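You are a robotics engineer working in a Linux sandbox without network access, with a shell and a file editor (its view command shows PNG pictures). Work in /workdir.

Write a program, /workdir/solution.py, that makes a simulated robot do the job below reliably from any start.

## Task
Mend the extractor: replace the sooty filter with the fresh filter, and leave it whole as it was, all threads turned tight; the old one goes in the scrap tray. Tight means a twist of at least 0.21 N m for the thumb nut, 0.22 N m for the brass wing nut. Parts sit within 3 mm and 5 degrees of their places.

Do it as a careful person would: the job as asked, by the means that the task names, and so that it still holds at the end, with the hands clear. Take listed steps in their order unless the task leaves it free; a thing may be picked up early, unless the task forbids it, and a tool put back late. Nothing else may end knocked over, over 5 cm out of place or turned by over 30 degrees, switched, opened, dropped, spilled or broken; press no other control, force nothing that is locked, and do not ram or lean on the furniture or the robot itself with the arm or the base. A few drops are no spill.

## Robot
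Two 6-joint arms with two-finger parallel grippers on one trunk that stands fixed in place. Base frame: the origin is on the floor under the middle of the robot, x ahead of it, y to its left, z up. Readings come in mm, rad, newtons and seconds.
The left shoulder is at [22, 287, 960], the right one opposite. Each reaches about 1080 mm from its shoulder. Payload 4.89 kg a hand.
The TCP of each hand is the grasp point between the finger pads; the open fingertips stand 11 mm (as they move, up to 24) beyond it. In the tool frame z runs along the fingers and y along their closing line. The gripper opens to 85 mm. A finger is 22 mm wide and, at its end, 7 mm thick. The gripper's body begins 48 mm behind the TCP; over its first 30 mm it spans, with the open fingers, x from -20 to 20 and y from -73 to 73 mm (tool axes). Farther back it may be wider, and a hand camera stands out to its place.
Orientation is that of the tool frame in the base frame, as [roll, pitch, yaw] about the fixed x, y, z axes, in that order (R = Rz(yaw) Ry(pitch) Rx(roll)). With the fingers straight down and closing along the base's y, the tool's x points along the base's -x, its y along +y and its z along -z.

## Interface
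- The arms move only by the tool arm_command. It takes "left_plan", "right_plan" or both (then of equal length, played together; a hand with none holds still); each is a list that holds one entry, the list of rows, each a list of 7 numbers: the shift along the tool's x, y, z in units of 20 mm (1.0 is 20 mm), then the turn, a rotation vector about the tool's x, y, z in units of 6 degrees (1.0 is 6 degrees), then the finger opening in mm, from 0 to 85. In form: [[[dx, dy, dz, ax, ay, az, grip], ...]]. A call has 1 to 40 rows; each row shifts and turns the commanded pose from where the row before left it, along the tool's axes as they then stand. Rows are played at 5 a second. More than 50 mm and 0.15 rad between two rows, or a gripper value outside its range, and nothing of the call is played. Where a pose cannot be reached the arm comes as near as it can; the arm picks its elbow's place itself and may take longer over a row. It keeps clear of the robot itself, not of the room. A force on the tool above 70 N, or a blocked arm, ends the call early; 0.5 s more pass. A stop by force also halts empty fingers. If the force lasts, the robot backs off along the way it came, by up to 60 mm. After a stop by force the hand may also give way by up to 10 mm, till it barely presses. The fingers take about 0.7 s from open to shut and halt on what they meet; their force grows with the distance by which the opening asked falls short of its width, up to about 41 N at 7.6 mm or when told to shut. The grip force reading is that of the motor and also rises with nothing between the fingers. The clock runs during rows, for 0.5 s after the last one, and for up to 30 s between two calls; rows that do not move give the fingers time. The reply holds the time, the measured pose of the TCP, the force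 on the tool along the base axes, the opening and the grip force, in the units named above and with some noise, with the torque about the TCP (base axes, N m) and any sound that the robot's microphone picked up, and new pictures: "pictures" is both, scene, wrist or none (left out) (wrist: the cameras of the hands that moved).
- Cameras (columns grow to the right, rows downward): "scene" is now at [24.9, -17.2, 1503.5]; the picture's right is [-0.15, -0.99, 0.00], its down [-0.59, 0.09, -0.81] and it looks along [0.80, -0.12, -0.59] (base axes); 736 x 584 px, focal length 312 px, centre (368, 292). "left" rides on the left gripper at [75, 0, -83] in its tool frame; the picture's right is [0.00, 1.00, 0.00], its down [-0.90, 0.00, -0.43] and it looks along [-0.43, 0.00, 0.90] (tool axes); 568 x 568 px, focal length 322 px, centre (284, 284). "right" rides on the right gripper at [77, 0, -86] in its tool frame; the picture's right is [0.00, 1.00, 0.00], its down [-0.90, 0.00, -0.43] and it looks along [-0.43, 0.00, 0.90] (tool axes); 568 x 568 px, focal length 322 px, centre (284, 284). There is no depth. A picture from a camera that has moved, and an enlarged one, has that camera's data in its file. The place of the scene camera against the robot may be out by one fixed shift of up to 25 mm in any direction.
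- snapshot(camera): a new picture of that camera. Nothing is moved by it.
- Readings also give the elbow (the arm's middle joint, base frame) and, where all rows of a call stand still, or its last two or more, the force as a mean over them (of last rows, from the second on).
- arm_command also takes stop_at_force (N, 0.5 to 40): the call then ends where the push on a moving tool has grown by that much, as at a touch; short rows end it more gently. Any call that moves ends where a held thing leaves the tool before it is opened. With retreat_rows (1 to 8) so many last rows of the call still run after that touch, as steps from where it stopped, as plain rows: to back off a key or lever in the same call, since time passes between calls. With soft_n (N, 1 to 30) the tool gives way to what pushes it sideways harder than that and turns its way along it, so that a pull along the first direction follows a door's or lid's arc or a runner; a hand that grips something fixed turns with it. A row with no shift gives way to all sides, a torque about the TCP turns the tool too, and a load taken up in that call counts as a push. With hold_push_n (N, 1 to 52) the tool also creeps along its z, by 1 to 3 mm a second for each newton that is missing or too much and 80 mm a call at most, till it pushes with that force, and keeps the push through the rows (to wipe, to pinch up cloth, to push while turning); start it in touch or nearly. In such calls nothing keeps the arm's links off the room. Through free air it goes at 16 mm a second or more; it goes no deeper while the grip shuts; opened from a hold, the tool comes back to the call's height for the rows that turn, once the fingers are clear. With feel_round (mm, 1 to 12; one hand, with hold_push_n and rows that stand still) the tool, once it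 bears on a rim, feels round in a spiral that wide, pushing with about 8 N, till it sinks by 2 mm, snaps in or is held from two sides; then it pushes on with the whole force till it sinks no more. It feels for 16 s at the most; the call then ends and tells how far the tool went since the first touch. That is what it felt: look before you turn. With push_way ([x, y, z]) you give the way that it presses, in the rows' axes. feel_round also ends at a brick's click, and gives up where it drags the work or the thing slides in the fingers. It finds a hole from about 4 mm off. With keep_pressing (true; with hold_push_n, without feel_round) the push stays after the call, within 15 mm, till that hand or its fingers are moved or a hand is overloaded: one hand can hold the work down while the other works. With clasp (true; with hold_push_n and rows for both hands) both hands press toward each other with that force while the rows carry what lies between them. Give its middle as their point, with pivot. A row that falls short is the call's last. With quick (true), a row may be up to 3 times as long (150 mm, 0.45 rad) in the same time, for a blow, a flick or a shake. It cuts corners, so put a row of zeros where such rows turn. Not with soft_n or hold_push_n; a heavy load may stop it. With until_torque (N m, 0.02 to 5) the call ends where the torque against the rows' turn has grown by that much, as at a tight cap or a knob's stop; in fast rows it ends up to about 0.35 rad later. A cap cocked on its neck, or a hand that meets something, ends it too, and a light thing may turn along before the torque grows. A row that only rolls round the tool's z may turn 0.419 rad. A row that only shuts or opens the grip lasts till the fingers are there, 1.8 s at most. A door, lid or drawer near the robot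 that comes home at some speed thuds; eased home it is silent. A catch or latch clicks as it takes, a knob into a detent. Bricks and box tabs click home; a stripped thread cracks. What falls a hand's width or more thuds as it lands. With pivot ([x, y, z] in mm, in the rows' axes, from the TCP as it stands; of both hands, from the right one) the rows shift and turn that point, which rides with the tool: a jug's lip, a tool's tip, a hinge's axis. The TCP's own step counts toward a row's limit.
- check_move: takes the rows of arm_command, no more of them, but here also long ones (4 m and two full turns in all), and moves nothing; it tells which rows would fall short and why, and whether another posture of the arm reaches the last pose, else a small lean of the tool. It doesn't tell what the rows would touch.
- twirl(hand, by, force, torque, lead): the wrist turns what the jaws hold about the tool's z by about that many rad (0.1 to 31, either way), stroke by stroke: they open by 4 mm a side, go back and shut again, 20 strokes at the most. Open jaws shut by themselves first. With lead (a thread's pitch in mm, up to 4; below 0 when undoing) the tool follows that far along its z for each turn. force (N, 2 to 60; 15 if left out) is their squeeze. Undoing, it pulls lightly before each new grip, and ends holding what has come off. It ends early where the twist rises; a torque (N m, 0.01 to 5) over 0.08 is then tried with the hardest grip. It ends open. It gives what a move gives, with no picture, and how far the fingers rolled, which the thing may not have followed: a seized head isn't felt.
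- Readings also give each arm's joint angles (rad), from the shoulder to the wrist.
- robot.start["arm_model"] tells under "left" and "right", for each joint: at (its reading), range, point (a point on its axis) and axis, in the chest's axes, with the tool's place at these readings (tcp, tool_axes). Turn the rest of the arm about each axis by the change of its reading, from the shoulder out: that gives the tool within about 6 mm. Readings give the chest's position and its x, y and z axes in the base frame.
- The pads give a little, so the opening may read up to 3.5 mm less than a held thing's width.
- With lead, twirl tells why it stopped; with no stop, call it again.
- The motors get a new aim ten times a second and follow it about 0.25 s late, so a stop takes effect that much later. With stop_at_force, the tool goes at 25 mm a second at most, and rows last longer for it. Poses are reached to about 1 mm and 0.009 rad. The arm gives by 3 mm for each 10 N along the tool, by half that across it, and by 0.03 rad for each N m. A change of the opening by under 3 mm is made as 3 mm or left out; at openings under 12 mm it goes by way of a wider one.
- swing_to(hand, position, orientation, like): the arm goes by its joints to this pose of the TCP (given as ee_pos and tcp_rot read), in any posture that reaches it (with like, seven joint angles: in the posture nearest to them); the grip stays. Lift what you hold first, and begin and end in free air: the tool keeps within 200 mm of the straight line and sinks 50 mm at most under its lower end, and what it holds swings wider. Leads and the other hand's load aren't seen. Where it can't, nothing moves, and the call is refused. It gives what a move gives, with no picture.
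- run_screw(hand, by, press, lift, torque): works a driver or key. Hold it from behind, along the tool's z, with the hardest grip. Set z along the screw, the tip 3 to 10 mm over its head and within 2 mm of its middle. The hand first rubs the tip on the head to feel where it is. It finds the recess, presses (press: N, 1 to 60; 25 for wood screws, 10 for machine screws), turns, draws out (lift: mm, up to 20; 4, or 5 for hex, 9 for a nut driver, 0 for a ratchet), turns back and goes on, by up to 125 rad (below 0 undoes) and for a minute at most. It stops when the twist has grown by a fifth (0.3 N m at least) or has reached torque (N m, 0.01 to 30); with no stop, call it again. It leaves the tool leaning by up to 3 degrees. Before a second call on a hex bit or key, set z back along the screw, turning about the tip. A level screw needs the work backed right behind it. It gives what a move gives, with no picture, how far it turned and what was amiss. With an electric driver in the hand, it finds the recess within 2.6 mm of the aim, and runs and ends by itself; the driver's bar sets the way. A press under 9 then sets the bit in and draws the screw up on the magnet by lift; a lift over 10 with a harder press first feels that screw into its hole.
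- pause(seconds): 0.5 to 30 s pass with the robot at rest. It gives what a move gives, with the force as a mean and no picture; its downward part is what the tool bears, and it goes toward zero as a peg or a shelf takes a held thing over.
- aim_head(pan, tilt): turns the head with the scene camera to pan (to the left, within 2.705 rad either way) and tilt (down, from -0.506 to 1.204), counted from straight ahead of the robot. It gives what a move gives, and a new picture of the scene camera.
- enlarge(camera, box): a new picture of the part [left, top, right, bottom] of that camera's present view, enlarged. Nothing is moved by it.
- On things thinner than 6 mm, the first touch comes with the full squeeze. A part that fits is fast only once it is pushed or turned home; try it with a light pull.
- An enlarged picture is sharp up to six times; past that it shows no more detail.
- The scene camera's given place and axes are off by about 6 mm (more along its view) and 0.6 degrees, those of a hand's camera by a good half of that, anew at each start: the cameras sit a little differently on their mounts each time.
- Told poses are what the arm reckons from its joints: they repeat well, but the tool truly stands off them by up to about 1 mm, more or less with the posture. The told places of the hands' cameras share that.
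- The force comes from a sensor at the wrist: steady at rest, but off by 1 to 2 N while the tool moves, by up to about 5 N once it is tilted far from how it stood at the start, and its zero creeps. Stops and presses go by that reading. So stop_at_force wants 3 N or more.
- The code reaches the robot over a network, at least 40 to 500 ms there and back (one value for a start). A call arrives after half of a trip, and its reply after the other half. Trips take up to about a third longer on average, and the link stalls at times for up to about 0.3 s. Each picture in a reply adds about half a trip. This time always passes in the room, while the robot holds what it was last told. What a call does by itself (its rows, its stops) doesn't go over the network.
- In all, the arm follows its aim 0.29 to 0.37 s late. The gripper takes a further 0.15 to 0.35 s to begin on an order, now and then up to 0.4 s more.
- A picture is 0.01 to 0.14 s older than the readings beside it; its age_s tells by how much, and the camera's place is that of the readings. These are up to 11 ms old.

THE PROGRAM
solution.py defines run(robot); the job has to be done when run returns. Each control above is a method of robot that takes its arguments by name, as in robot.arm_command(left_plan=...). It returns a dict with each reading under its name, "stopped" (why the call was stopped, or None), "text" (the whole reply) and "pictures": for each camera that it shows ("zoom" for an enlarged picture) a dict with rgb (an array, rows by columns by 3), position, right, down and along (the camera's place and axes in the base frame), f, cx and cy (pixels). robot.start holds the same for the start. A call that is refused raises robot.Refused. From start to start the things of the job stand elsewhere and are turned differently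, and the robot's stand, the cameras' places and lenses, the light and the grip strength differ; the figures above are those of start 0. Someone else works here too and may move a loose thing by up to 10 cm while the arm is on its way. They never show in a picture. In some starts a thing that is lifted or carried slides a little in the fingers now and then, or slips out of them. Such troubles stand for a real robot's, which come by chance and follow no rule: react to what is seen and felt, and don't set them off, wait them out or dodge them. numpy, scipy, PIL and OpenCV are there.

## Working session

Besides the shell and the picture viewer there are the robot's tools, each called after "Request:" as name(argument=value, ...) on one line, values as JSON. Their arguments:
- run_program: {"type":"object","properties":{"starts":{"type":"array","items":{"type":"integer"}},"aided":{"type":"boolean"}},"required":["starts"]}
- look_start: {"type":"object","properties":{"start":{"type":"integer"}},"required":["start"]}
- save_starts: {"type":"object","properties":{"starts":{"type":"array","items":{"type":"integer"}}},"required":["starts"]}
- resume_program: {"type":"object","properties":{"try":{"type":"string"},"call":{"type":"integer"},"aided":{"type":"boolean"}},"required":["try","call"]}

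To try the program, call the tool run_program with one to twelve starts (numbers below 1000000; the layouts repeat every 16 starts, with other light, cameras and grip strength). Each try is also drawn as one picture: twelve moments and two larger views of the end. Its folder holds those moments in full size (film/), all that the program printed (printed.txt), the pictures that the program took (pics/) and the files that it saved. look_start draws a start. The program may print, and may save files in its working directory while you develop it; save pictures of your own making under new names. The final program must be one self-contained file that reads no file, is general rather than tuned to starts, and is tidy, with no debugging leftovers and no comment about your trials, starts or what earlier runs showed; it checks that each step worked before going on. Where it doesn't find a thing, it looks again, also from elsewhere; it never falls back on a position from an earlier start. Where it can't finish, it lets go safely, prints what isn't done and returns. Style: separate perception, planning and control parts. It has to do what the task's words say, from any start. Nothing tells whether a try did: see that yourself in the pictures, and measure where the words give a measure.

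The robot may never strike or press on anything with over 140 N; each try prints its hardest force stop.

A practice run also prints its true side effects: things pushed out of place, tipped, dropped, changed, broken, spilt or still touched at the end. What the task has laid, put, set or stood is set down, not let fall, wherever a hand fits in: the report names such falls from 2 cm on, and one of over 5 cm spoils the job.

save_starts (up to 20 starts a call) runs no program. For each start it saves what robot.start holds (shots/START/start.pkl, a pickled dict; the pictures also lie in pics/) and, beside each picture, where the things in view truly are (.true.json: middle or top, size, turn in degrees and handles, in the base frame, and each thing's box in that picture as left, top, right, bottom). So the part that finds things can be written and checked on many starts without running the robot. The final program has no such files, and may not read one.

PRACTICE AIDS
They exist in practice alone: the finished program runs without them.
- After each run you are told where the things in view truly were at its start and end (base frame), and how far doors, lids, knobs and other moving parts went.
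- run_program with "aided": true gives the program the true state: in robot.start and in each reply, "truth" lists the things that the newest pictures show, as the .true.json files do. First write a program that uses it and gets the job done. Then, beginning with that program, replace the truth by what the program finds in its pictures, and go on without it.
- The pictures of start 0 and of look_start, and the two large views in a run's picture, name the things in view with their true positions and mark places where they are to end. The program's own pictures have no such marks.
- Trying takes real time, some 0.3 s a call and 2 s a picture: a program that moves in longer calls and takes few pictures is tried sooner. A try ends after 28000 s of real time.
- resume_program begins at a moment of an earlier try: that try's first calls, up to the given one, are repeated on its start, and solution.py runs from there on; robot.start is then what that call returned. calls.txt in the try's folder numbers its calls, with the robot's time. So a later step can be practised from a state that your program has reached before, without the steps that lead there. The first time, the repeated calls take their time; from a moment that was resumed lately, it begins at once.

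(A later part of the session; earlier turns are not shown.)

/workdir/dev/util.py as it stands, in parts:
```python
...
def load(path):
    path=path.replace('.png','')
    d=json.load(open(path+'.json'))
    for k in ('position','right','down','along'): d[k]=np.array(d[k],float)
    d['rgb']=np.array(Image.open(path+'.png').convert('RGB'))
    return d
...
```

View /workdir/start0/pics/000_scene.png

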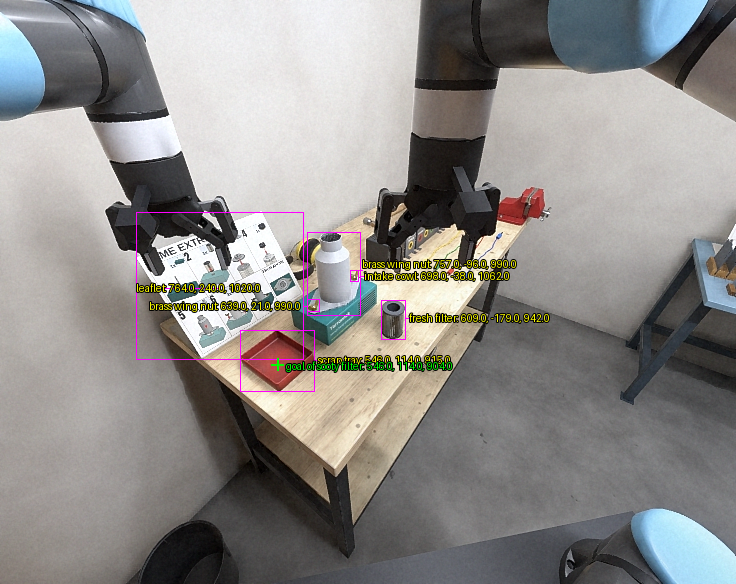

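View /workdir/runs/015_start7/film.png

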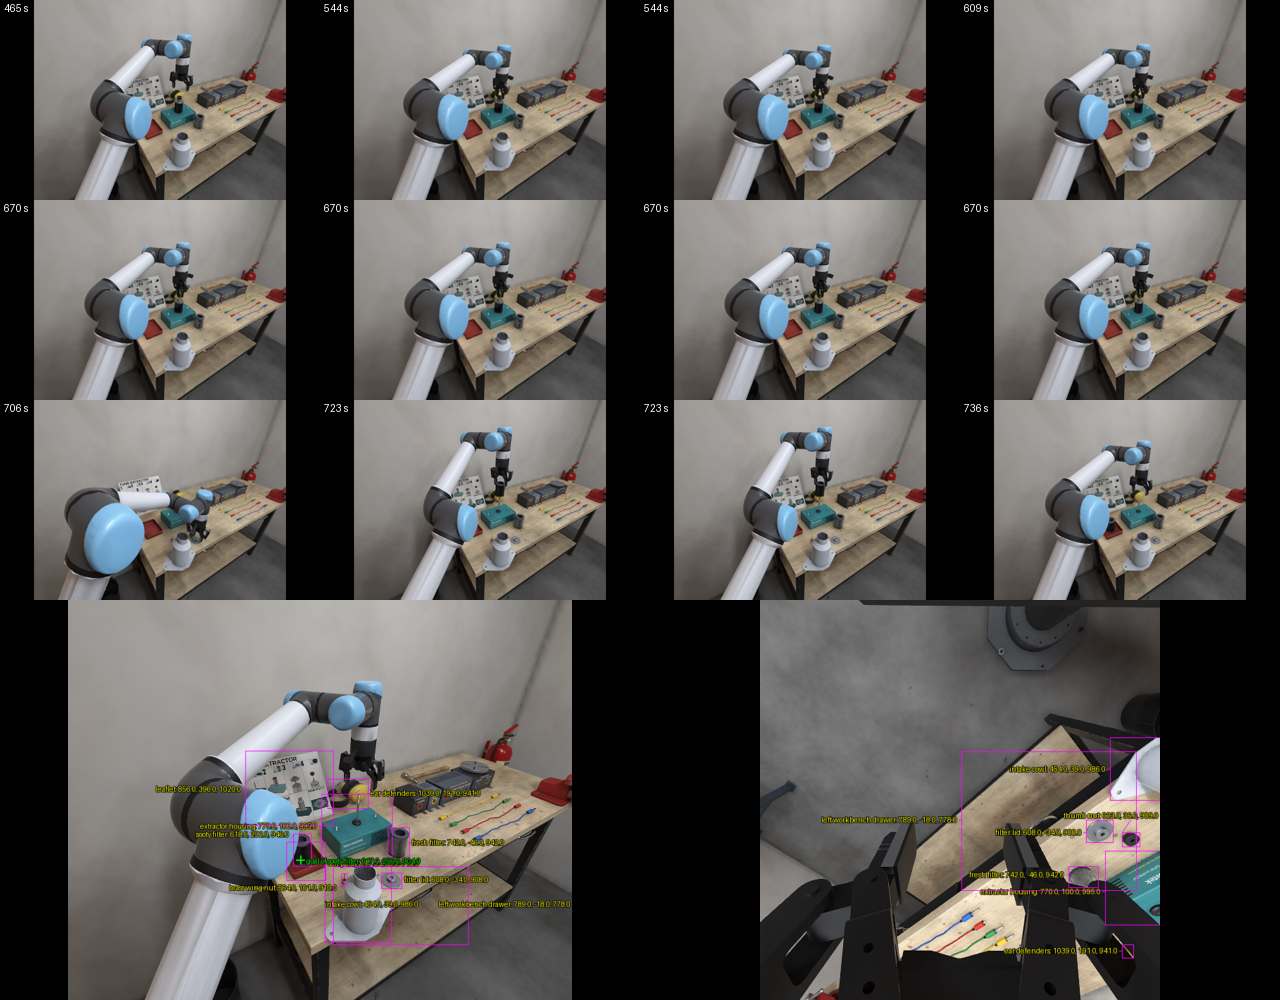

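```bash
cd /workdir; cat dev/e8.py; echo ------; cat dev/e11.py; echo -----; cat dev/e12.py; echo ----; cat dev/e13.py; echo; echo ----; cat dev/e15.py; echo ----; cat dev/e16.py
```

```text
def run(robot):
    L, R = Arm(robot,'left'), Arm(robot,'right')
    c=np.array(truth(robot.start,'intake cowl')[0]['centre'])
    n=np.array([c[0]+58.5,c[1]-58.7,0]); out=-45; t=rad(55)
    lo,W=-82,58
    def pose(x,dz=0):
        az=rad(out+lo+x); Q=ori(az+np.pi,-t); s0=min(11*np.cos(t),3/np.tan(t))
        return np.array([n[0]+s0*np.cos(az),n[1]+s0*np.sin(az),983+dz])-Q@[-11,0,24.4],Q
    def arc(a,b,g,dz=0,dz2=None,st=8):
        dz2=dz if dz2 is None else dz2
        k=max(1,int(np.ceil(abs(b-a)/st)))
        return [(*pose(a+(b-a)*i/k,dz+(dz2-dz)*i/k),g) for i in range(1,k+1)]
    def look():
        r=zoom(robot,'right',campic(robot,R),n+[0,0,996],30); o=near(r,'brass wing nut',n); return (o['yaw']-(out+lo+90))%180,o['centre'][2]-990.5,o['tilt']
    p,Q=pose(W/2)
    R.go([500,-250,1200],ori(rad(130),rad(-20)),g=46)
    R.go(p-Q[:,2]*60+[0,0,60],Q); R.show(); print(R.last['right_joint angles'])
    R.fine(p-Q[:,2]*30,Q)
    R.go(p,Q,step=4,stop_at_force=5,hold=2,pictures='scene'); R.show('at')
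    zoom(robot,'scene',R.last['pictures']['scene'],n+[0,0,1050],200)
    cur=W/2; dz=0; tot=0
    beta,h,_=look()
    for i in range(40):
        b=(beta+18)%180-18
        if b<=15: x=0
        elif b<=35: x=b-15
        elif b<=112: x=0
        else: x=b-112
        dz=max(0,tot/360*1.5-1)
        R.path(arc(cur,x,46,dz)+[(*pose(x,dz),0)]); w0=R.w(); F0=R.F();T0=R.T()[2]
        R.path(arc(x,W,0,dz,dz+2)); cur=W; w1=R.w(); F1=R.F();T1=R.T()[2]
        if F1[2]>-2:
            R.go(R.p+[0,0,3],hold=1); R.show('pull')
            if R.F()[2]>-2: break
        R.path([(*pose(W,dz),46)])
        b2,h,tilt=look(); tot+=(b2-beta+30)%180-30
        print(i,'t',R.last['clock'],'beta %.0f x %.0f alpha %.0f -> %.0f'%(b,x,b-x,(b2-W+18)%180-18),'w',w0,w1,F0,T0,F1,T1,'h',h,tilt,'turns %.2f'%(tot/360))
        beta=b2
    R.go(R.p+[0,0,25],step=5,hold=2); R.show('up'); print(look())
------
def run(robot):
    L = Arm(robot,'left'); L.g=0
    a=np.array([1,-1,0])/2**.5; b=np.array([1,1,0])/2**.5; Z=np.array([0,0,1.])
    c=np.array([770.5,100.0,0]); Q=ori(rad(160))
    sc=robot.snapshot(camera='scene')['pictures']['scene']
    def tr(*n):
        print([(o['name'],o['centre'],o['tilt']) for o in L.last['truth'] if o['name'] in n])
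    def hz(dz,h): zoom(robot,'left',campic(robot,L),L.p+[0,0,-dz],h)
    L.go(L.p+20*Z,step=4); L.go(L.p,Q); zoom(robot,'scene',sc,c+1100*Z,40)
    p=c-60*a-150*b
    L.go(p+L.p[2]*Z); L.go(p+945*Z); L.go(p+915*Z,step=3,stop_at_force=4); L.show('nut down'); L.go(g=50); hz(20,30); L.go(L.p+60*Z); zoom(robot,'scene',sc,p+910*Z,40)
    L.go(p+1160*Z); L.go(c+1160*Z); hz(85,40)
    L.go(c+1115*Z); L.go(c+1091*Z,step=4,stop_at_force=5); L.go(g=0,hold=3); L.show('lid'); L.go(c+1100*Z,step=3,hold=3); L.show('lid up'); L.go(c+1150*Z,step=5,hold=3); L.show('lid off'); hz(20,40); zoom(robot,'scene',sc,c+1090*Z,50)
    p=c-20*a-210*b
    L.go(p+L.p[2]*Z); L.go(p+945*Z); L.go(p+915*Z,step=3,stop_at_force=4); L.show('lid down'); L.go(g=50); hz(20,40); L.go(L.p+60*Z); zoom(robot,'scene',sc,p+910*Z,40)
    L.go(p+1160*Z,g=85); L.go(c+1160*Z); hz(95,45)
    L.go(c+1110*Z); L.go(c+1062*Z,step=6,stop_at_force=5); hz(0,55); L.go(g=0,hold=3); L.show('filter'); L.go(c+1075*Z,step=3,hold=3); L.show('up'); L.go(c+1195*Z,step=10,hold=3,pictures='both'); L.show('off'); tr('sooty filter')
    p=c-215*a
    L.go(p+L.p[2]*Z); zoom(robot,'scene',sc,c+1030*Z,70); L.go(p+1010*Z); L.go(p+980*Z,step=3,stop_at_force=4); L.show('in tray'); L.go(g=85); L.go(L.p+60*Z,pictures='wrist'); tr('sooty filter')
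    L.go(p+1160*Z); L.go(c+1160*Z); hz(130,70); L.go(c+1130*Z); hz(40,20); hz(150,30)
-----
def run(robot):
    L = Arm(robot,'left'); L.g=85
    a=np.array([1,-1,0])/2**.5; b=np.array([1,1,0])/2**.5; Z=np.array([0,0,1.])
    c=np.array([770.5,100.0,0]); Q=ori(rad(160))
    sc=robot.snapshot(camera='scene')['pictures']['scene']
    def tr(*n):
        print([(o['name'],o['centre'],o['yaw'],o['tilt']) for o in L.last['truth'] if o['name'] in n])
    def hz(dz,h): L.last['truth']=zoom(robot,'left',campic(robot,L),L.p+[0,0,-dz],h)['truth']
    p=np.array([742.,-46,0]); L.go(c-b*80+1130*Z)
    L.go(p+1100*Z,pictures='wrist'); tr('fresh filter'); p=np.array(truth(L.last,'fresh filter')[0]['centre'])*[1,1,0]; L.go(p+1040*Z); hz(65,60); tr('fresh filter'); L.go(p+986*Z,step=8,stop_at_force=5); L.go(g=0,hold=3); L.show('fresh'); hz(0,55)
    L.go(p+1100*Z); L.go(c-b*80+1190*Z); L.go(c+1190*Z); hz(30,70)
    L.go(c+[3,0,1085],step=10); L.go(c+[3,0,1055],step=3,stop_at_force=6); L.show('filter down'); L.go(g=85); hz(0,55); tr('fresh filter')
    L.go(c+1150*Z); p=np.array([607.8,-34.2,0]); L.go(p+1150*Z,g=50); L.go(p+960*Z); hz(50,50); L.go(p+930*Z,step=8); L.go(g=0); L.go(p+1150*Z); L.go(c+1150*Z); hz(30,45)
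    L.go(c+[0,0,1128],step=10); L.go(c+[0,0,1085],step=3,stop_at_force=6); L.show('lid down'); L.go(g=50); hz(20,45); tr('fresh filter','filter lid')
    L.go(c+1150*Z); p=np.array([622,36.2,0]); L.go(p+1150*Z,g=50); L.go(p+960*Z); hz(50,40); L.go(p+928.5*Z,step=8); L.go(g=0); hz(10,30); L.go(p+1150*Z); L.go(c+1140*Z); hz(30,35)
    L.go(c+[0,0,1125],step=10); L.go(c+[0,0,1105],step=2,stop_at_force=5); L.show('nut down'); L.go(g=45); hz(15,30); tr('thumb nut')
    z=L.p[2]; h0,h1=250,70
    def arc(a0,a1,g,z0,z1,st):
        k=int(np.ceil(abs(a1-a0)/st))
        return [(c+Z*(z0+(z1-z0)*i/k),ori(rad(a0+(a1-a0)*i/k)),g) for i in range(1,k+1)]
    cur=160
    for i in range(14):
        L.path(arc(cur,cur,45,z,z,1)+[(L.p,L.R,45)]+arc(cur,h0,45,z,z,23)+[(c+z*Z,ori(rad(h0)),45),(c+z*Z,ori(rad(h0)),0)],quick=True)
        F0=L.F()
        r=L.path(arc(h0,h1,0,z,z-0.75,20 if i<8 else 6),until_torque=0.2,quick=i<8); z-=0.75; cur=h1
        print(i,L.last['clock'],F0,L.F(),L.T(),L.w())
        if r['stopped']: break
    h=np.degrees(np.arctan2(L.R[1,0],L.R[0,0])); print('head',h); L.show(); hz(15,30); tr('thumb nut')
    for k in range(10):
        L.go(L.p,ori(rad(h-5*(k+1))),hold=2); print(k,L.T(),L.F(),L.w(),[x for x in L.last['text'].split('\n') if 'sound' in x or 'crack' in x])
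    hz(15,30); tr('thumb nut','filter lid','fresh filter','extractor housing'); L.go(g=50,hold=2); L.show()
----
def run(robot):
    L = Arm(robot,'left'); L.g=0
    Z=np.array([0,0,1.]); Q=ori(rad(160)); c=np.array([770.4,100.4,0])
    for k,d in enumerate([(2.5,0),(-2,2),(0,-3),(0,0)]):
        p=c+Q[:,0]*d[0]+Q[:,1]*d[1]
        L.sync(); L.go(c+1140*Z,Q,step=5); L.go(p+1123*Z,Q,hold=1); q=L.meas()[0]; F0=L.F(); t=L.last['clock']
        L.last=robot.arm_command(left_plan=[[[0,0,0,0,0,0,0]]*2],hold_push_n=6,feel_round=4); q2=L.meas()[0]
        print(d,round(L.last['clock']-t,1),(Q.T@(q2-c))[:2].round(1),q2[2],(Q.T@(L.F()-F0)).round(1),L.last['stopped'],L.last['text'].split('head pan')[1][20:], L.last['text'].split('clock')[0])
    L.sync(); zoom(robot,'left',campic(robot,L),L.p-22*Z,35)

----
def run(robot):
    import builtins; pr=builtins.print
    builtins.print=lambda *a,**k: None if a and isinstance(a[0],str) and a[0]=='STOP' else pr(*a,**k)
    L = Arm(robot,'right'); L.g=0
    Z=np.array([0,0,1.]); p0,Q=L.meas(); c=p0+[-1.1,-1.4,0]
    for k,d in enumerate([(0,0),(1,0),(-1.4,0.4),(0,1.5),(0,-1.5),(2,0),(-2,0),(-1.4,0.4)]):
        p=c+[d[0],d[1],0]
        L.sync(); L.go(p0,Q,step=5); L.go(p-Z*15,Q,hold=1); q=L.meas()[0]; F0=L.F(); t=L.last['clock']
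        if k<7: L.go(p-Z*32,step=2,stop_at_force=4)
        q1=L.meas()[0]; print(d,(q-c).round(1),(q1-c).round(1),(L.F()-F0).round(1))
        if q1[2]-c[2]>-25:
            L.last=robot.arm_command(right_plan=[[[0,0,0,0,0,0,0]]*2],hold_push_n=5,feel_round=4,push_way=[float(x) for x in Q.T@-Z]); q2=L.meas()[0]
            print('   feel',round(L.last['clock']-t,1),(q2-c).round(1),(L.F()-F0).round(1),str(L.last['stopped'])[28:80],L.w(),L.last['text'].split('head pan')[1][20:] if not L.last['stopped'] else '')
    L.sync(); r=zoom(robot,'right',campic(robot,L),L.p+L.R[:,2]*12,30); o=near(r,'brass wing nut',p0); print(o['centre'],o['yaw'],o['tilt'])
----
def run(robot):
    import builtins; pr=builtins.print
    builtins.print=lambda *a,**k: None if a and isinstance(a[0],str) and a[0]=='STOP' else pr(*a,**k)
    L = Arm(robot,'left'); L.g=0
    Z=np.array([0,0,1.]); Q=ori(rad(160),rad(30)); c=np.array([767.0,101.7,1142.9]); ax=np.array([770,100.3,1142.9])
    sc=robot.snapshot(camera='scene')['pictures']['scene']
    L.go(c+Z*40,Q,step=10); zoom(robot,'scene',sc,[711,160,995],25); zoom(robot,'scene',sc,[828,40,995],25)
    for k,d in enumerate([(0,0,0),(1.5,0,0),(0,-2,0),(3,0,0),(0,3,0),(0,0,1),(0,0,-2),(-2,0,1)]):
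        R=Rz(rad(d[2])); p=ax+R@(c-ax)+[d[0],d[1],0]; Q1=R@Q
        L.sync(); L.go(c+Z*40,step=5); L.go(p+Z*24,Q1,hold=1); q=L.meas()[0]; F0=L.F(); t=L.last['clock']
        L.go(p-Z*3,step=2,stop_at_force=5)
        q1=L.meas()[0]; print(d,(q-c).round(1),(q1-c).round(1),(L.F()-F0).round(1))
        if q1[2]-c[2]>6:
            L.last=robot.arm_command(left_plan=[[[0,0,0,0,0,0,0]]*2],hold_push_n=6,feel_round=6,push_way=[float(x) for x in Q1.T@-Z]); q2=L.meas()[0]
            print('   feel',round(L.last['clock']-t,1),(q2-c).round(1),(L.F()-F0).round(1),str(L.last['stopped'])[28:80],L.w(),L.last['text'].split('head pan')[1][20:] if not L.last['stopped'] else '')
            L.sync(); r=zoom(robot,'scene',sc,[770,100,1020],110); print('   ',[(o['centre'],o['yaw'],o['tilt']) for o in r['truth'] if o['name'] in('intake cowl','extractor housing')])
```

```bash
cd /workdir; python -c "
import pickle
s=pickle.load(open('shots/7/start.pkl','rb'))
for k,v in s.items():
    if k=='pictures': print(k,{a:{x:(y.shape if x=='rgb' else y) for x,y in b.items()} for a,b in v.items()})
    else: print(k,v)
"; cat shots/7/pics/000_scene.true.json; head -30 runs/024_start7/calls.txt | cut -c1-200; tail -5 runs/024_start7/calls.txt | cut -c1-300
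```

```text
stopped None
text clock: 0.0
left_ee_pos: [376.1, 288.8, 1298.4]
left_tcp_rot: [3.141, 0.0, 3.14]
left_wrist_force: [0.0, 0.0, 0.0]
left_torque: [0.0, 0.0, 0.0]
left_grip_width: 85.2
left_grip_force: 0.1
left_joint angles: [-0.009, -0.323, 0.0, 1.424, 1.101, 1.571, -0.01]
left_elbow: [-73.9, 411.8, 1363.0]
right_ee_pos: [377.6, -89.8, 1309.9]
right_tcp_rot: [3.138, 0.0, -3.141]
right_wrist_force: [0.0, 0.0, 0.0]
right_torque: [0.0, 0.0, 0.0]
right_grip_width: 85.2
right_grip_force: 0.0
right_joint angles: [0.506, -0.04, 0.0, 1.171, 1.133, 1.569, 0.508]
right_elbow: [41.1, -421.9, 1385.0]
chest position: [0.1, -0.1, 959.9]
chest axes: [[1.0, -0.0002, 0.0], [0.0002, 1.0, 0.0], [0.0, 0.0, 1.0]]
head pan, tilt: [0.274, 0.527]
clock 0.0
left_ee_pos [376.1, 288.8, 1298.4]
left_tcp_rot [3.141, 0.0, 3.14]
left_wrist_force [0.0, 0.0, 0.0]
left_torque [0.0, 0.0, 0.0]
left_grip_width 85.2
left_grip_force 0.1
left_joint angles [-0.009, -0.323, 0.0, 1.424, 1.101, 1.571, -0.01]
left_elbow [-73.9, 411.8, 1363.0]
right_ee_pos [377.6, -89.8, 1309.9]
right_tcp_rot [3.138, 0.0, -3.141]
right_wrist_force [0.0, 0.0, 0.0]
right_torque [0.0, 0.0, 0.0]
right_grip_width 85.2
right_grip_force 0.0
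right_joint angles [0.506, -0.04, 0.0, 1.171, 1.133, 1.569, 0.508]
right_elbow [41.1, -421.9, 1385.0]
chest position [0.1, -0.1, 959.9]
chest axes [[1.0, -0.0002, 0.0], [0.0002, 1.0, 0.0], [0.0, 0.0, 1.0]]
head pan, tilt [0.274, 0.527]
pictures {'scene': {'position': array([  26.7,   31.7, 1515.7]), 'right': array([ 0.2711, -0.9626,  0.    ]), 'down': array([-0.4848, -0.1365, -0.8639]), 'along': array([ 0.8316,  0.2342, -0.5036]), 'f': 374.6, 'cx': 368.0, 'cy': 292.0, 'age_s': 0.029, 'rgb': (584, 736, 3)}, 'right': {'position': array([ 301. ,  -89.5, 1396.3]), 'right': array([0.001 , 1.    , 0.0029]), 'down': array([ 0.9027, -0.0022,  0.4303]), 'along': array([ 0.4303,  0.0022, -0.9027]), 'f': 322.0, 'cx': 284.0, 'cy': 284.0, 'age_s': 0.042, 'rgb': (568, 568, 3)}, 'left': {'position': array([ 299.5,  289.1, 1382.8]), 'right': array([ 2.e-03,  1.e+00, -6.e-04]), 'down': array([ 0.9029, -0.0016,  0.4299]), 'along': array([ 0.4299, -0.0014, -0.9029]), 'f': 322.0, 'cx': 284.0, 'cy': 284.0, 'age_s': 0.052, 'rgb': (568, 568, 3)}}
arm_model {'left': {'at': [-0.00925, -0.32219, 0.0, 1.42349, 1.10078, 1.57027, -0.00995], 'range': [[-2.96706, 2.96706], [-1.65806, 1.95477], [0.0, 0.0], [0.03491, 2.86234], [-1.15192, 4.76475], [-2.96706, 2.96706], [-3.05433, 3.05433]], 'point': [[60.0, 420.0, 0.0], [61.3, 282.0, 0.0], [61.3, 282.0, 0.0], [-74.5, 411.8, 403.1], [275.0, 415.0, 580.5], [276.2, 288.0, 580.5], [376.2, 288.9, 480.5]], 'axis': [[0.0, 0.0, -1.0], [-0.0092, 1.0, 0.0], [0.0, 0.0, 0.0], [-0.0092, 1.0, 0.0], [0.0092, -1.0, 0.0], [1.0, 0.0092, -0.0004], [0.0004, 0.0005, 1.0]], 'slides': [False, False, False, False, False, False, False], 'tcp': [376.1, 288.8, 338.4], 'tool_axes': [[-1.0, 0.0008, 0.0004], [0.0008, 1.0, -0.0005], [-0.0004, -0.0005, -1.0]]}, 'right': {'at': [0.50684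, -0.04049, 0.0, 1.17146, 1.13254, 1.56835, 0.50702], 'range': [[-2.96706, 2.96706], [-1.65806, 1.95477], [0.0, 0.0], [0.03491, 2.86234], [-1.15192, 4.76475], [-2.96706, 2.96706], [-3.05433, 3.05433]], 'point': [[60.0, -420.0, 0.0], [-7.0, -299.4, 0.0], [-7.0, -299.4, 0.0], [41.5, -422.3, 424.6], [351.6, -250.1, 591.6], [290.0, -139.0, 591.6], [377.4, -90.2, 491.7]], 'axis': [[0.0, 0.0, 1.0], [-0.4855, 0.8742, 0.0], [0.0, 0.0, 0.0], [-0.4855, 0.8742, 0.0], [0.4855, -0.8742, 0.0], [-0.8742, -0.4855, -0.0016], [0.0002, 0.0029, -1.0]], 'slides': [False, False, False, False, False, False, False], 'tcp': [377.4, -89.8, 349.7], 'tool_axes': [[-1.0, 0.0001, -0.0002], [0.0001, 1.0, 0.0029], [0.0002, 0.0029, -1.0]]}}
{"time_s": 0.0, "things": [{"name": "fresh filter", "centre": [742.0, -46.0, 942.0], "size": [58.0, 58.0, 85.0], "yaw": -119.0, "tilt": 0, "foot_top_z": [900.0, 985.0], "box": [467, 332, 498, 377]}, {"name": "intake cowl", "centre": [769.0, 104.0, 1062.0], "size": [196.0, 106.0, 172.0], "yaw": -45.0, "tilt": 0, "foot_top_z": [976.0, 1148.0], "box": [383, 256, 454, 341]}, {"name": "brass wing nut", "centre": [710.0, 162.0, 990.0], "size": [36.0, 17.0, 21.0], "yaw": -45.0, "tilt": 0, "foot_top_z": [980.0, 1001.0], "box": [384, 325, 398, 337]}, {"name": "brass wing nut", "centre": [827.0, 45.0, 990.0], "size": [36.0, 17.0, 21.0], "yaw": -45.0, "tilt": 0, "foot_top_z": [980.0, 1001.0], "box": [441, 306, 454, 317]}, {"name": "fume scrap", "top": [617.0, 256.0, 904.0], "size": [109.0, 129.0], "yaw": -45.0}]}1 2.2 s arm_command
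2 5.3 s arm_command
3 6.7 s arm_command
4 7.7 s arm_command
5 10.4 s arm_command
6 10.5 s enlarge
7 10.6 s snapshot
8 10.7 s enlarge
9 13.4 s arm_command
10 15.7 s arm_command
11 17.1 s arm_command
12 17.2 s enlarge
13 20.7 s arm_command
14 22.9 s arm_command
15 23.9 s arm_command
16 25.4 s arm_command
17 25.4 s enlarge
18 28.6 s arm_command
19 30.4 s arm_command
20 31.8 s arm_command
21 31.9 s enlarge
22 35.8 s arm_command
23 38.3 s arm_command
24 39.4 s arm_command
25 40.8 s arm_command
26 40.8 s enlarge
27 44.3 s arm_command
28 46.6 s arm_command
29 47.6 s arm_command
30 49.0 s arm_command
335 598.2 s arm_command
336 602.2 s arm_command
337 602.3 s enlarge
338 604.2 s arm_command
339 604.3 s enlarge
```

```bash
cd /workdir; python dev/feas.py; head -20 runs/012_start7/printed.txt | cut -c1-220; echo; grep -h " e \[" runs/01[3457]*/printed.txt | cut -c1-150 | head -50
```

```text
-70 at0 35.0 ok -90 90 low [978. 987.]
-65 at0 33.6 ok -86 86 low [983. 994.]
-60 at0 32.2 ok -84 84 low [983. 998.]
-55 at0 31.0 ok -82 82 low [ 983. 1001.]
-50 at0 29.9 ok -78 78 low [ 983. 1002.]
-45 at0 28.9 ok -76 76 low [ 983. 1003.]
-40 at0 28.2 ok -72 72 low [ 983. 1003.]
-30 at0 22.7 ok -66 66 low [ 983. 1003.]
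12 at0 9.8 ok -54 54 low [ 983. 1002.]
14 at0 13.6 ok -56 56 low [ 983. 1002.]
16 at0 17.3 ok -58 58 low [ 983. 1002.]
20 at0 23.1 ok -60 60 low [ 983. 1003.]
25 at0 28.0 ok -62 62 low [ 983. 1002.]
30 at0 27.7 ok -66 66 low [ 983. 1003.]
698 -38  -65:76[-86,964] -50:76[-78,1046] -40:76[-72,1095] -30:82[-66,1134] 12:104[-54,1179] 14:106[-56,1175] 16:108[-58,1171] 20:108[-60,1163] 25:88[-62,1150] 30:82[-66,1134]
698 33  -65:76[-86,960] -60:76[-84,987] -55:74[-82,1013] -50:72[-78,1040] -45:72[-76,1065] -40:72[-72,1089] -30:72[-66,1129] 12:108[-54,1177] 14:98[-56,1173] 16:90[-58,1169] 20:80[-60,1160] 25:74[-62,1146] 30:72[-66,1129]
627 33  -30:106[-66,1128] 12:108[-54,1176] 14:112[-56,1172] 16:114[-58,1168] 20:116[-60,1159] 25:118[-62,1146] 30:106[-66,1128]
769 33  -70:66[-90,933] -65:62[-86,961] -60:62[-84,987] -55:60[-82,1014] -50:56[-78,1041] -45:56[-76,1065] -40:52[-72,1090] -30:46[-66,1130] 12:36[-54,1177] 14:38[-56,1174] 16:40[-58,1169] 20:40[-60,1160] 25:42[-62,1147] 30:46[-66,1130]
769 104  -70:64[-90,932] -65:60[-86,959] -60:60[-84,985] -55:58[-82,1011] -50:54[-78,1037] -45:50[-76,1061] -40:46[-72,1086] -30:38[-66,1126] 12:8[-54,1176] 14:14[-56,1172] 16:20[-58,1167] 20:26[-60,1158] 25:32[-62,1144] 30:38[-66,1126]
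663 -2  -30:94[-66,1131] 12:108[-54,1177] 14:110[-56,1174] 16:110[-58,1170] 20:112[-60,1161] 25:104[-62,1148] 30:94[-66,1131]
627 -38  -30:132[-66,1133] 12:106[-54,1178] 14:108[-56,1175] 16:110[-58,1171] 20:110[-60,1162] 25:112[-62,1150] 30:116[-66,1133]
733 68  -70:70[-90,933] -65:68[-86,959] -60:68[-84,986] -55:66[-82,1012] -50:62[-78,1039] -45:62[-76,1063] -40:58[-72,1087] -30:54[-66,1128] 12:52[-54,1176] 14:52[-56,1172] 16:52[-58,1168] 20:52[-60,1159] 25:52[-62,1145] 30:54[-66,1128]
 t 5.3 p [ 818.2  -19.3 1100. ] e [-0.2 -0.3 -0.4] [-0.2 -0.   0.1] F [-0.2, 1.0, -1.9] T [0.19, -0.01, -0.06] w 46.5 gf 0.1
[0.096, 0.684, 0.0, 1.096, 2.098, 0.653, 1.962]
at t 10.4 p [ 825.2   29.6 1006.3] e [-0.1 -0.   0.3] [ 0.2  0.1 -0. ] F [-0.1, 0.7, -1.6] T [0.18, 0.0, -0.01] w 46.5 gf 0.0
0 t 17.1 beta -8 x 0 alpha -8 -> -8 w 36.0 36.0 [ 0.1  0.4 -2.3] 0.03 [-1.9 -4.1 -2.9] -0.08 h 0.5 0 turns 0.16
pull t 23.9 p [ 831.8   30.1 1007.1] e [-1.3 -0.5 -3.9] [ 0.1  0.2 -0. ] F [-5.0, -2.5, -8.2] T [0.04, -0.08, -0.08] w 16.0 gf 32.5
1 t 25.4 beta 50 x 0 alpha 50 -> 71 w 16.0 16.0 [-0.5 -0.5 -2.1] -0.08 [-5.1 -3.2 -1.7] -0.06 h 0.5 0 turns 0.38
2 t 31.8 beta 129 x 17 alpha 112 -> 110 w 16.0 16.0 [-0.3  2.  -1.3] -0.01 [-6.  -2.1 -3.5] -0.14 h 0.5 0 turns 0.49
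pull t 39.4 p [ 831.1   30.4 1007.1] e [-2.1 -0.2 -3.9] [-0.2  0.2  0.2] F [-8.3, -3.3, -6.4] T [0.03, 0.07, -0.02] w 36.0 gf 32.5
3 t 40.8 beta -12 x 0 alpha -12 -> -12 w 36.0 36.0 [ 0.   1.  -2.8] -0.07 [-7.6 -3.  -1.3] -0.09 h 0.5 0 turns 0.65
pull t 47.6 p [ 831.3   30.  1008. ] e [-1.8 -0.6 -3. ] [-0.2  0.2  0.4] F [-9.1, -3.9, -6.5] T [0.07, -0.11, 0.0] w 16.0 gf 32.9
4 t 49.0 beta 46 x 0 alpha 46 -> 70 w 16.0 16.0 [-0.7 -1.9 -1.9] -0.12 [-8.2 -3.  -0.8] -0.02 h 1.5 0 turns 0.88
5 t 55.5 beta 128 x 16 alpha 112 -> 110 w 16.0 16.0 [-2.   1.1 -2.9] 0.0 [-6.7 -1.6 -2.7] -0.08 h 1.5 0 turns 0.99
pull t 62.3 p [ 831.2   30.8 1007.8] e [-2.   0.2 -3.8] [-0.1  0.4  0.2] F [-8.3, -3.7, -6.8] T [0.01, 0.08, 0.0] w 36.0 gf 32.4
6 t 63.7 beta -12 x 0 alpha -12 -> -12 w 36.0 36.0 [ 0.7  0.9 -2.5] -0.1 [-8.4 -2.8 -0.9] -0.02 h 1.5 0 turns 1.15
7 t 71.8 beta 46 x 0 alpha 46 -> 70 w 16.0 16.0 [ 2.  -1.8 -1.9] -0.07 [-10.3  -6.5  -2.3] 0.01 h 1.5 0 turns 1.38
8 t 78.9 beta 128 x 16 alpha 112 -> 111 w 16.0 16.0 [ 0.7  1.2 -1.6] -0.03 [-5.3 -2.9 -3.6] -0.12 h 1.5 0 turns 1.49
pull t 86.3 p [ 830.7   30.4 1008.3] e [-2.4 -0.2 -3.9] [-0.2  0.3  0.1] F [-5.3, -4.1, -7.6] T [0.0, 0.08, -0.06] w 36.0 gf 32.7
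9 t 87.7 beta -11 x 0 alpha -11 -> -11 w 36.0 36.0 [ 1.6 -0.8 -1.9] -0.13 [-7.5 -4.3 -1.2] -0.05 h 2.5 0 turns 1.65
pull t 95.2 p [ 831.3   30.3 1009. ] e [-1.8 -0.4 -3.5] [-0.1  0.2  0.2] F [-8.3, -3.5, -6.8] T [0.07, -0.19, 0.01] w 16.0 gf 33.0
10 t 96.6 beta 47 x 0 alpha 47 -> 70 w 16.0 16.0 [ 0.9 -1.4 -1.9] -0.18 [-7.8 -4.8 -1.1] -0.06 h 2.5 0 turns 1.88

parked t 310.3 p [ 600.1 -119.9  928.3] e [0. 0. 0.] [0. 0. 0.] F [-0.8, -0.4, -0.8] T [0.22, -0.02, -0.1] w 36.0 gf 32.7
5 t 352.7 p [ 707.3  159.2 1010.6] e [-0.3 -0.5 -0.2] [-0.1  0.  -0. ] F [1.0, -2.8, 0.6] T [0.05, 0.08, 0.0] w 16.8 gf 32.8
11 t 377.6 p [ 707.8  159.4 1013.6] e [ 0.2 -0.3  0.5] [ 0.   0.1 -0.1] F [0.4, -1.4, 0.6] T [0.1, 0.1, -0.05] w 16.8 gf 33.0
17 t 402.1 p [ 707.3  159.3 1015.3] e [-0.3 -0.4 -0. ] [ 0.1 -0.1 -0.3] F [0.0, -2.6, 0.4] T [-0.01, 0.07, -0.05] w 16.8 gf 32.5
23 t 426.6 p [ 707.6  159.7 1019.4] e [0.  0.  0.2] [-0.3  0.1 -0.3] F [0.3, -1.5, 0.2] T [0.05, 0.13, 0.0] w 16.8 gf 33.1
up t 429.9 p [ 707.5  159.9 1044.7] e [-0.1  0.2  0.5] [-0.3 -0.  -0.4] F [0.2, -0.8, -0.3] T [0.12, 0.01, 0.01] w 16.8 gf 33.2
parked t 435.6 p [559.3 101.1 930.1] e [0. 0. 0.] [0. 0. 0.] F [0.2, -0.8, 1.6] T [0.1, 0.05, 0.02] w 16.8 gf 33.0
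neck t 445.1 p [ 767.4  101.7 1142.1] e [ 0.3  0.4 -0.1] [-0.1  0.   0.2] F [0.9, -2.0, 1.0] T [0.29, 0.16, 0.11] w 85.2 gf 0.0
gripped t 447.1 p [ 767.   101.7 1142.9] e [-0.1  0.4  0.7] [-0.  0.  0.] F [0.7, -2.8, 3.2] T [0.42, -0.05, 0.09] w 50.8 gf 32.5
lifted t 450.3 p [ 767.4  101.7 1166.8] e [ 0.3  0.4 -0.4] [-0.1  0.   0. ] F [0.3, -1.4, -3.7] T [0.22, 0.06, 0.07] w 50.8 gf 32.3
high t 453.2 p [ 768.   102.3 1276.6] e [ 0.9  1.  -0.7] [-0.1  0.   0. ] F [0.7, -1.3, -3.6] T [0.2, 0.11, 0.05] w 50.8 gf 32.2
cowl down t 459.6 p [ 450.5   40.6 1067.1] e [0. 0. 0.] [0. 0. 0.] F [0.5, -2.0, -2.3] T [0.24, 0.05, 0.1] w 50.8 gf 32.9
 t 465.0 p [ 769.7   99.9 1159.6] e [-0.3 -0.4 -0.4] [-0.2  0.2  0. ] F [0.0, 1.6, 0.2] T [-0.24, -0.01, -0.01] w 85.2 gf 0.1
at t 468.9 p [ 770.3  100.8 1105.4] e [0.  0.6 0.4] [-0.   0.1  0. ] F [0.9, 0.2, 0.0] T [-0.03, 0.13, 0.01] w 50.5 gf 0.0
tw t 544.4 p [ 770.1   99.4 1109.9] e [0. 0. 0.] [0. 0. 0.] F [-0.3, 0.7, -0.7] T [-0.09, -0.06, -0.01] w 44.8 gf 0.0
tw t 609.2 p [ 770.2  100.  1112.4] e [0. 0. 0.] [0. 0. 0.] F [0.6, 0.0, -0.5] T [0.0, 0.07, -0.01] w 44.5 gf 0.1
tw t 669.9 p [ 771.2   99.4 1120.7] e [0. 0. 0.] [0. 0. 0.] F [0.1, 0.6, -0.1] T [-0.08, -0.01, -0.03] w 29.5 gf 33.3
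nut down t 682.3 p [622.   36.2 930.4] e [0. 0. 0.] [0. 0. 0.] F [-0.2, 0.4, 0.7] T [-0.05, -0.03, 0.02] w 29.5 gf 32.6
lid t 693.3 p [ 770.4  100.4 1091.1] e [-0.1  0.4  0.1] [ 0.1 -0.  -0. ] F [-0.1, 0.1, 0.8] T [-0.04, 0.01, 0.01] w 28.0 gf 32.5
lid up t 695.3 p [ 770.5  100.4 1099.7] e [ 0.   0.4 -0.3] [0. 0. 0.] F [0.0, -0.4, -0.3] T [0.06, 0.0, -0.01] w 28.0 gf 32.6
lid off t 698.7 p [ 770.6  100.5 1149.6] e [ 0.1  0.5 -0.4] [0. 0. 0.] F [0.4, -0.1, -0.5] T [0.02, 0.04, -0.01] w 28.0 gf 32.9
lid down t 704.7 p [607.8 -34.2 929.7] e [0. 0. 0.] [0. 0. 0.] F [0.5, 0.0, 0.3] T [0.02, 0.05, 0.01] w 28.0 gf 32.7
filter t 716.4 p [ 770.9  100.4 1061.9] e [ 0.3  0.4 -0.1] [-0.1  0.   0. ] F [0.5, 0.2, 2.6] T [0.01, 0.05, 0.01] w 58.0 gf 33.0
up t 718.7 p [ 770.9  100.4 1073.9] e [ 0.4  0.4 -1.1] [-0.1  0.   0. ] F [0.4, -0.6, -0.5] T [0.1, 0.05, -0.01] w 58.0 gf 32.2
off t 722.7 p [ 769.1  101.  1192.8] e [-1.4  1.1 -2.2] [-0.2 -0.2 -0. ] F [0.3, 0.3, -0.9] T [-0.03, 0.05, -0.01] w 58.0 gf 32.3
in tray t 728.7 p [618.4 252.2 990. ] e [0. 0. 0.] [0. 0. 0.] F [1.0, 0.1, 1.3] T [-0.01, 0.07, 0.01] w 58.0 gf 33.1
fresh t 745.4 p [742.  -45.8 995.6] e [-0.3  0.9  0.1] [0.  0.1 0.1] F [0.6, 1.1, 0.4] T [-0.15, 0.08, 0.01] w 0.0 gf 23.9
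filter down t 753.6 p [ 773.1  100.5 1114.7] e [0. 0. 0.] [0. 0. 0.] F [1.9, 1.8, 5.4] T [-0.08, 0.04, -0.02] w 0.0 gf 23.9
lid down t 770.0 p [ 770.2   99.6 1121.1] e [0. 0. 0.] [0. 0. 0.] F [-0.9, 0.3, 0.4] T [-0.05, -0.1, 0.0] w 28.0 gf 32.7
nut down t 784.6 p [ 769.7  101.1 1132.5] e [0. 0. 0.] [0. 0. 0.] F [0.0, 0.6, 0.0] T [-0.09, -0.01, -0.01] w 29.2 gf 32.5 heard: thud
 t 867.2 p [ 770.9   98.7 1126.1] e [0. 0. 0.] [0. 0. 0.] F [1.2, 0.0, 2.9] T [-0.01, 0.16, 0.02] w 0.0 gf 23.1
 t 881.8 p [ 770.7   98.7 1126.4] e [-0.2  0.   0.3] [-0.1  0.   0.2] F [0.8, -0.4, 0.0] T [0.05, 0.12, 0.0] w 50.0 gf 0.1
```

```bash
cd /workdir; cat runs/024_start7/printed.txt | cut -c1-200 | head -40; cat runs/022_start7/printed.txt | cut -c1-200 | head -20;  cat runs/023_start7/printed.txt | cut -c1-200 | head -20
```

```text
 t 306.8 p [ 831.7   29.  1015.9] e [0. 0. 0.] [0. 0. 0.] F [0.6, -0.3, -0.8] T [0.18, 0.08, 0.0] w 36.0 gf 32.1
0 beta 12 x 0 alpha 12 -> 13 w 36.0 36.0 -0.05 [ 4.7  2.5 -3.2] 0.02 h 7.5 -50.0 turns 0.16
1 beta 71 x 0 alpha 71 -> 71 w 16.0 16.0 -0.18 [ 5.9  2.1 -3. ] -0.01 h 7.5 -108.0 turns 0.33
2 beta 129 x 17 alpha 112 -> 110 w 16.0 16.0 -0.09 [ 2.2  0.1 -2.9] -0.04 h 6.5 -147.0 turns 0.43
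3 beta -12 x 0 alpha -12 -> -14 w 36.0 36.0 -0.17 [ 7.4  3.1 -3.1] 0.05 h 6.5 157.0 turns 0.59
6 beta -12 x 0 alpha -12 -> -14 w 36.0 36.0 -0.24 [ 6.7  2.9 -1.4] 0.02 h 6.5 -23.0 turns 1.09
9 beta -12 x 0 alpha -12 -> -15 w 35.5 35.5 -0.28 [ 7.8  2.9 -3.2] -0.02 h 5.5 158.0 turns 1.59
12 beta -12 x 0 alpha -12 -> -15 w 35.5 35.5 -0.22 [ 8.5  1.8 -1.6] -0.05 h 4.5 -22.0 turns 2.09
15 beta -12 x 0 alpha -12 -> -13 w 36.0 36.0 -0.19 [ 9.1  2.  -2. ] -0.08 h 4.5 156.0 turns 2.59
18 beta -12 x 0 alpha -12 -> -14 w 36.0 36.0 -0.11 [ 6.4  1.9 -3.3] 0.02 h 3.5 -23.0 turns 3.09
21 beta -12 x 0 alpha -12 -> -13 w 36.0 35.5 -0.13 [10.6  2.4 -2.2] -0.06 h 2.5 156.0 turns 3.59
24 beta -12 x 0 alpha -12 -> -13 w 36.0 36.0 -0.12 [11.7  2.8 -0.6] 0.01 h 2.5 -24.0 turns 4.09
27 beta -12 x 0 alpha -12 -> -13 w 36.0 36.0 -0.11 [10.1  1.5 -2.8] -0.1 h 1.5 156.0 turns 4.59
30 beta -12 x 0 alpha -12 -> -12 w 36.0 36.0 -0.22 [11.5  1.8 -0.4] -0.06 h 1.5 -25.0 turns 5.09
33 beta -11 x 0 alpha -11 -> -12 w 36.0 36.0 -0.14 [12.   1.8 -0.5] 0.02 h 0.5 155.0 turns 5.59
36 beta -12 x 0 alpha -12 -> 110 w 36.0 15.5 -0.09 [ 4.5 -5.9 -1.2] -0.04 h 0.5 33.0 turns 5.93
stop 37 5.933333333333334 58.230587068451165 15.5 -0.09 0.01 (168.0, 0.5, 33.0)
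[ 0.26 -0.02  0.06] (168.0, 0.5, 33.0)
(0, 0) [  0.    0.2 -14.8] [ -0.1  -0.1 -28.3] [ 1.4 -0.5  0.1]
(1, 0) [  1.    0.5 -14.9] [  0.5   0.4 -27.9] [ 0.6 -0.4  1.6]
(-1.4, 0.4) [ -0.7   0.5 -14.9] [ -0.4   0.3 -22.4] [ 0.5 -0.1 -0.1]
   feel 5.8 [  0.   -0.3 -28. ] [1.7 1.6 0.1] ): it sank and bears again, or is held from two side 36.0 
(0, 1.5) [  0.2   1.6 -15.3] [ -0.1   0.5 -22.3] [ 0.   0.3 -0.6]
   feel 5.9 [  0.2   0.1 -28. ] [ 2.5  1.6 -0.3] ): it sank and bears again, or is held from two side 35.5 
(0, -1.5) [  0.   -1.4 -14.8] [ -0.1  -1.9 -21.4] [ 0.7 -0.4  1.1]
   feel 6.6 [ -0.1   0.1 -27.7] [0.5 0.5 0.4] ): it sank and bears again, or is held from two side 35.5 
(2, 0) [  1.8  -0.2 -15.5] [  1.7  -0.1 -20.9] [ 0.4 -0.1  1. ]
   feel 6.7 [  0.    0.4 -27.8] [ 0.4 -0.3  0.8] ): it sank and bears again, or is held from two side 35.5 
(-2, 0) [ -2.1   0.  -15.2] [ -2.1  -0.3 -21.1] [ 0.3 -0.2  1. ]
   feel 5.4 [ -0.4   0.2 -27.5] [ 0.1 -0.6  0.5] ): it sank and bears again, or is held from two side 35.2 
(-1.4, 0.4) [ -1.1   0.7 -15.7] [ -1.1   0.7 -15.7] [0. 0. 0.]
   feel 7.0 [  0.5  -2.6 -27.8] [ 1.6 -5.4 -1.3] ): it sank and bears again, or is held from two side 16.0 
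[827.0, 39.0, 998.0] -47.0 0
(0, 0, 0) [ 0.5 -0.4 24.4] [ 0.  -0.3  0.2] [ 0.5 -0.5  1.4]
(1.5, 0, 0) [ 1.7  0.2 23.8] [ 1.8  0.2 17.3] [ 0.1 -0.2  0.5]
   feel 20.4 [ 0.5 -0.1  0.8] [-4.1 -2.3  4.7]  50.8 7]
    [([770.0, 101.0, 1062.0], -47.0, 0), ([770.0, 100.0, 995.0], -46.0, 0)]
(0, -2, 0) [ 1.5 -1.5 22. ] [ 2.  -1.3 18.7] [-1.   0.5  1.9]
   feel 7.2 [-0.1 -2.4  0.7] [-0.8  1.3  2.8] : it sank and bears again, or is held from two sides 50.8 
    [([770.0, 99.0, 1062.0], -46.0, 0), ([770.0, 100.0, 995.0], -46.0, 0)]
(3, 0, 0) [ 3.3  0.2 23.9] [ 3.2 -0.2 18.5] [0.3 0.2 1.6]
   feel 14.1 [ 1.8 -0.9  0.5] [ 0.  -0.6  2.8] : it sank and bears again, or is held from two sides 50.8 
    [([771.0, 100.0, 1062.0], -46.0, 0), ([770.0, 100.0, 995.0], -46.0, 0)]
(0, 3, 0) [-0.1  2.7 24. ] [ 0.3  3.3 18.7] [-1.3 -0.6  2.1]
   feel 9.5 [-0.1 -0.2  0.4] [-1.6  0.4  2.8] : it sank and bears again, or is held from two sides 50.8 
    [([769.0, 101.0, 1062.0], -46.0, 0), ([770.0, 100.0, 995.0], -46.0, 0)]
(0, 0, 1) [ 0.5 -0.4 24.1] [ 0.3  0.1 17.3] [-0.2 -0.7  0. ]
   feel 11.4 [-0.4 -1.2  0.5] [-1.1 -0.1  2.3] : it sank and bears again, or is held from two sides 50.8 
    [([769.0, 100.0, 1062.0], -46.0, 0), ([770.0, 100.0, 995.0], -46.0, 0)]
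(0, 0, -2) [-0.1 -0.2 23.4] [-0.2 -0.4 17.6] [-0.7  0.4  1.7]
   feel 7.7 [-0.1 -0.9  0.5] [-0.2  1.3  1.9] : it sank and bears again, or is held from two sides 50.8 
    [([769.0, 101.0, 1062.0], -46.0, 0), ([770.0, 100.0, 995.0], -46.0, 0)]
(-2, 0, 1) [-1.8  0.3 23.7] [-1.6 -0.1 18.4] [-1.1  0.5  0.8]
```

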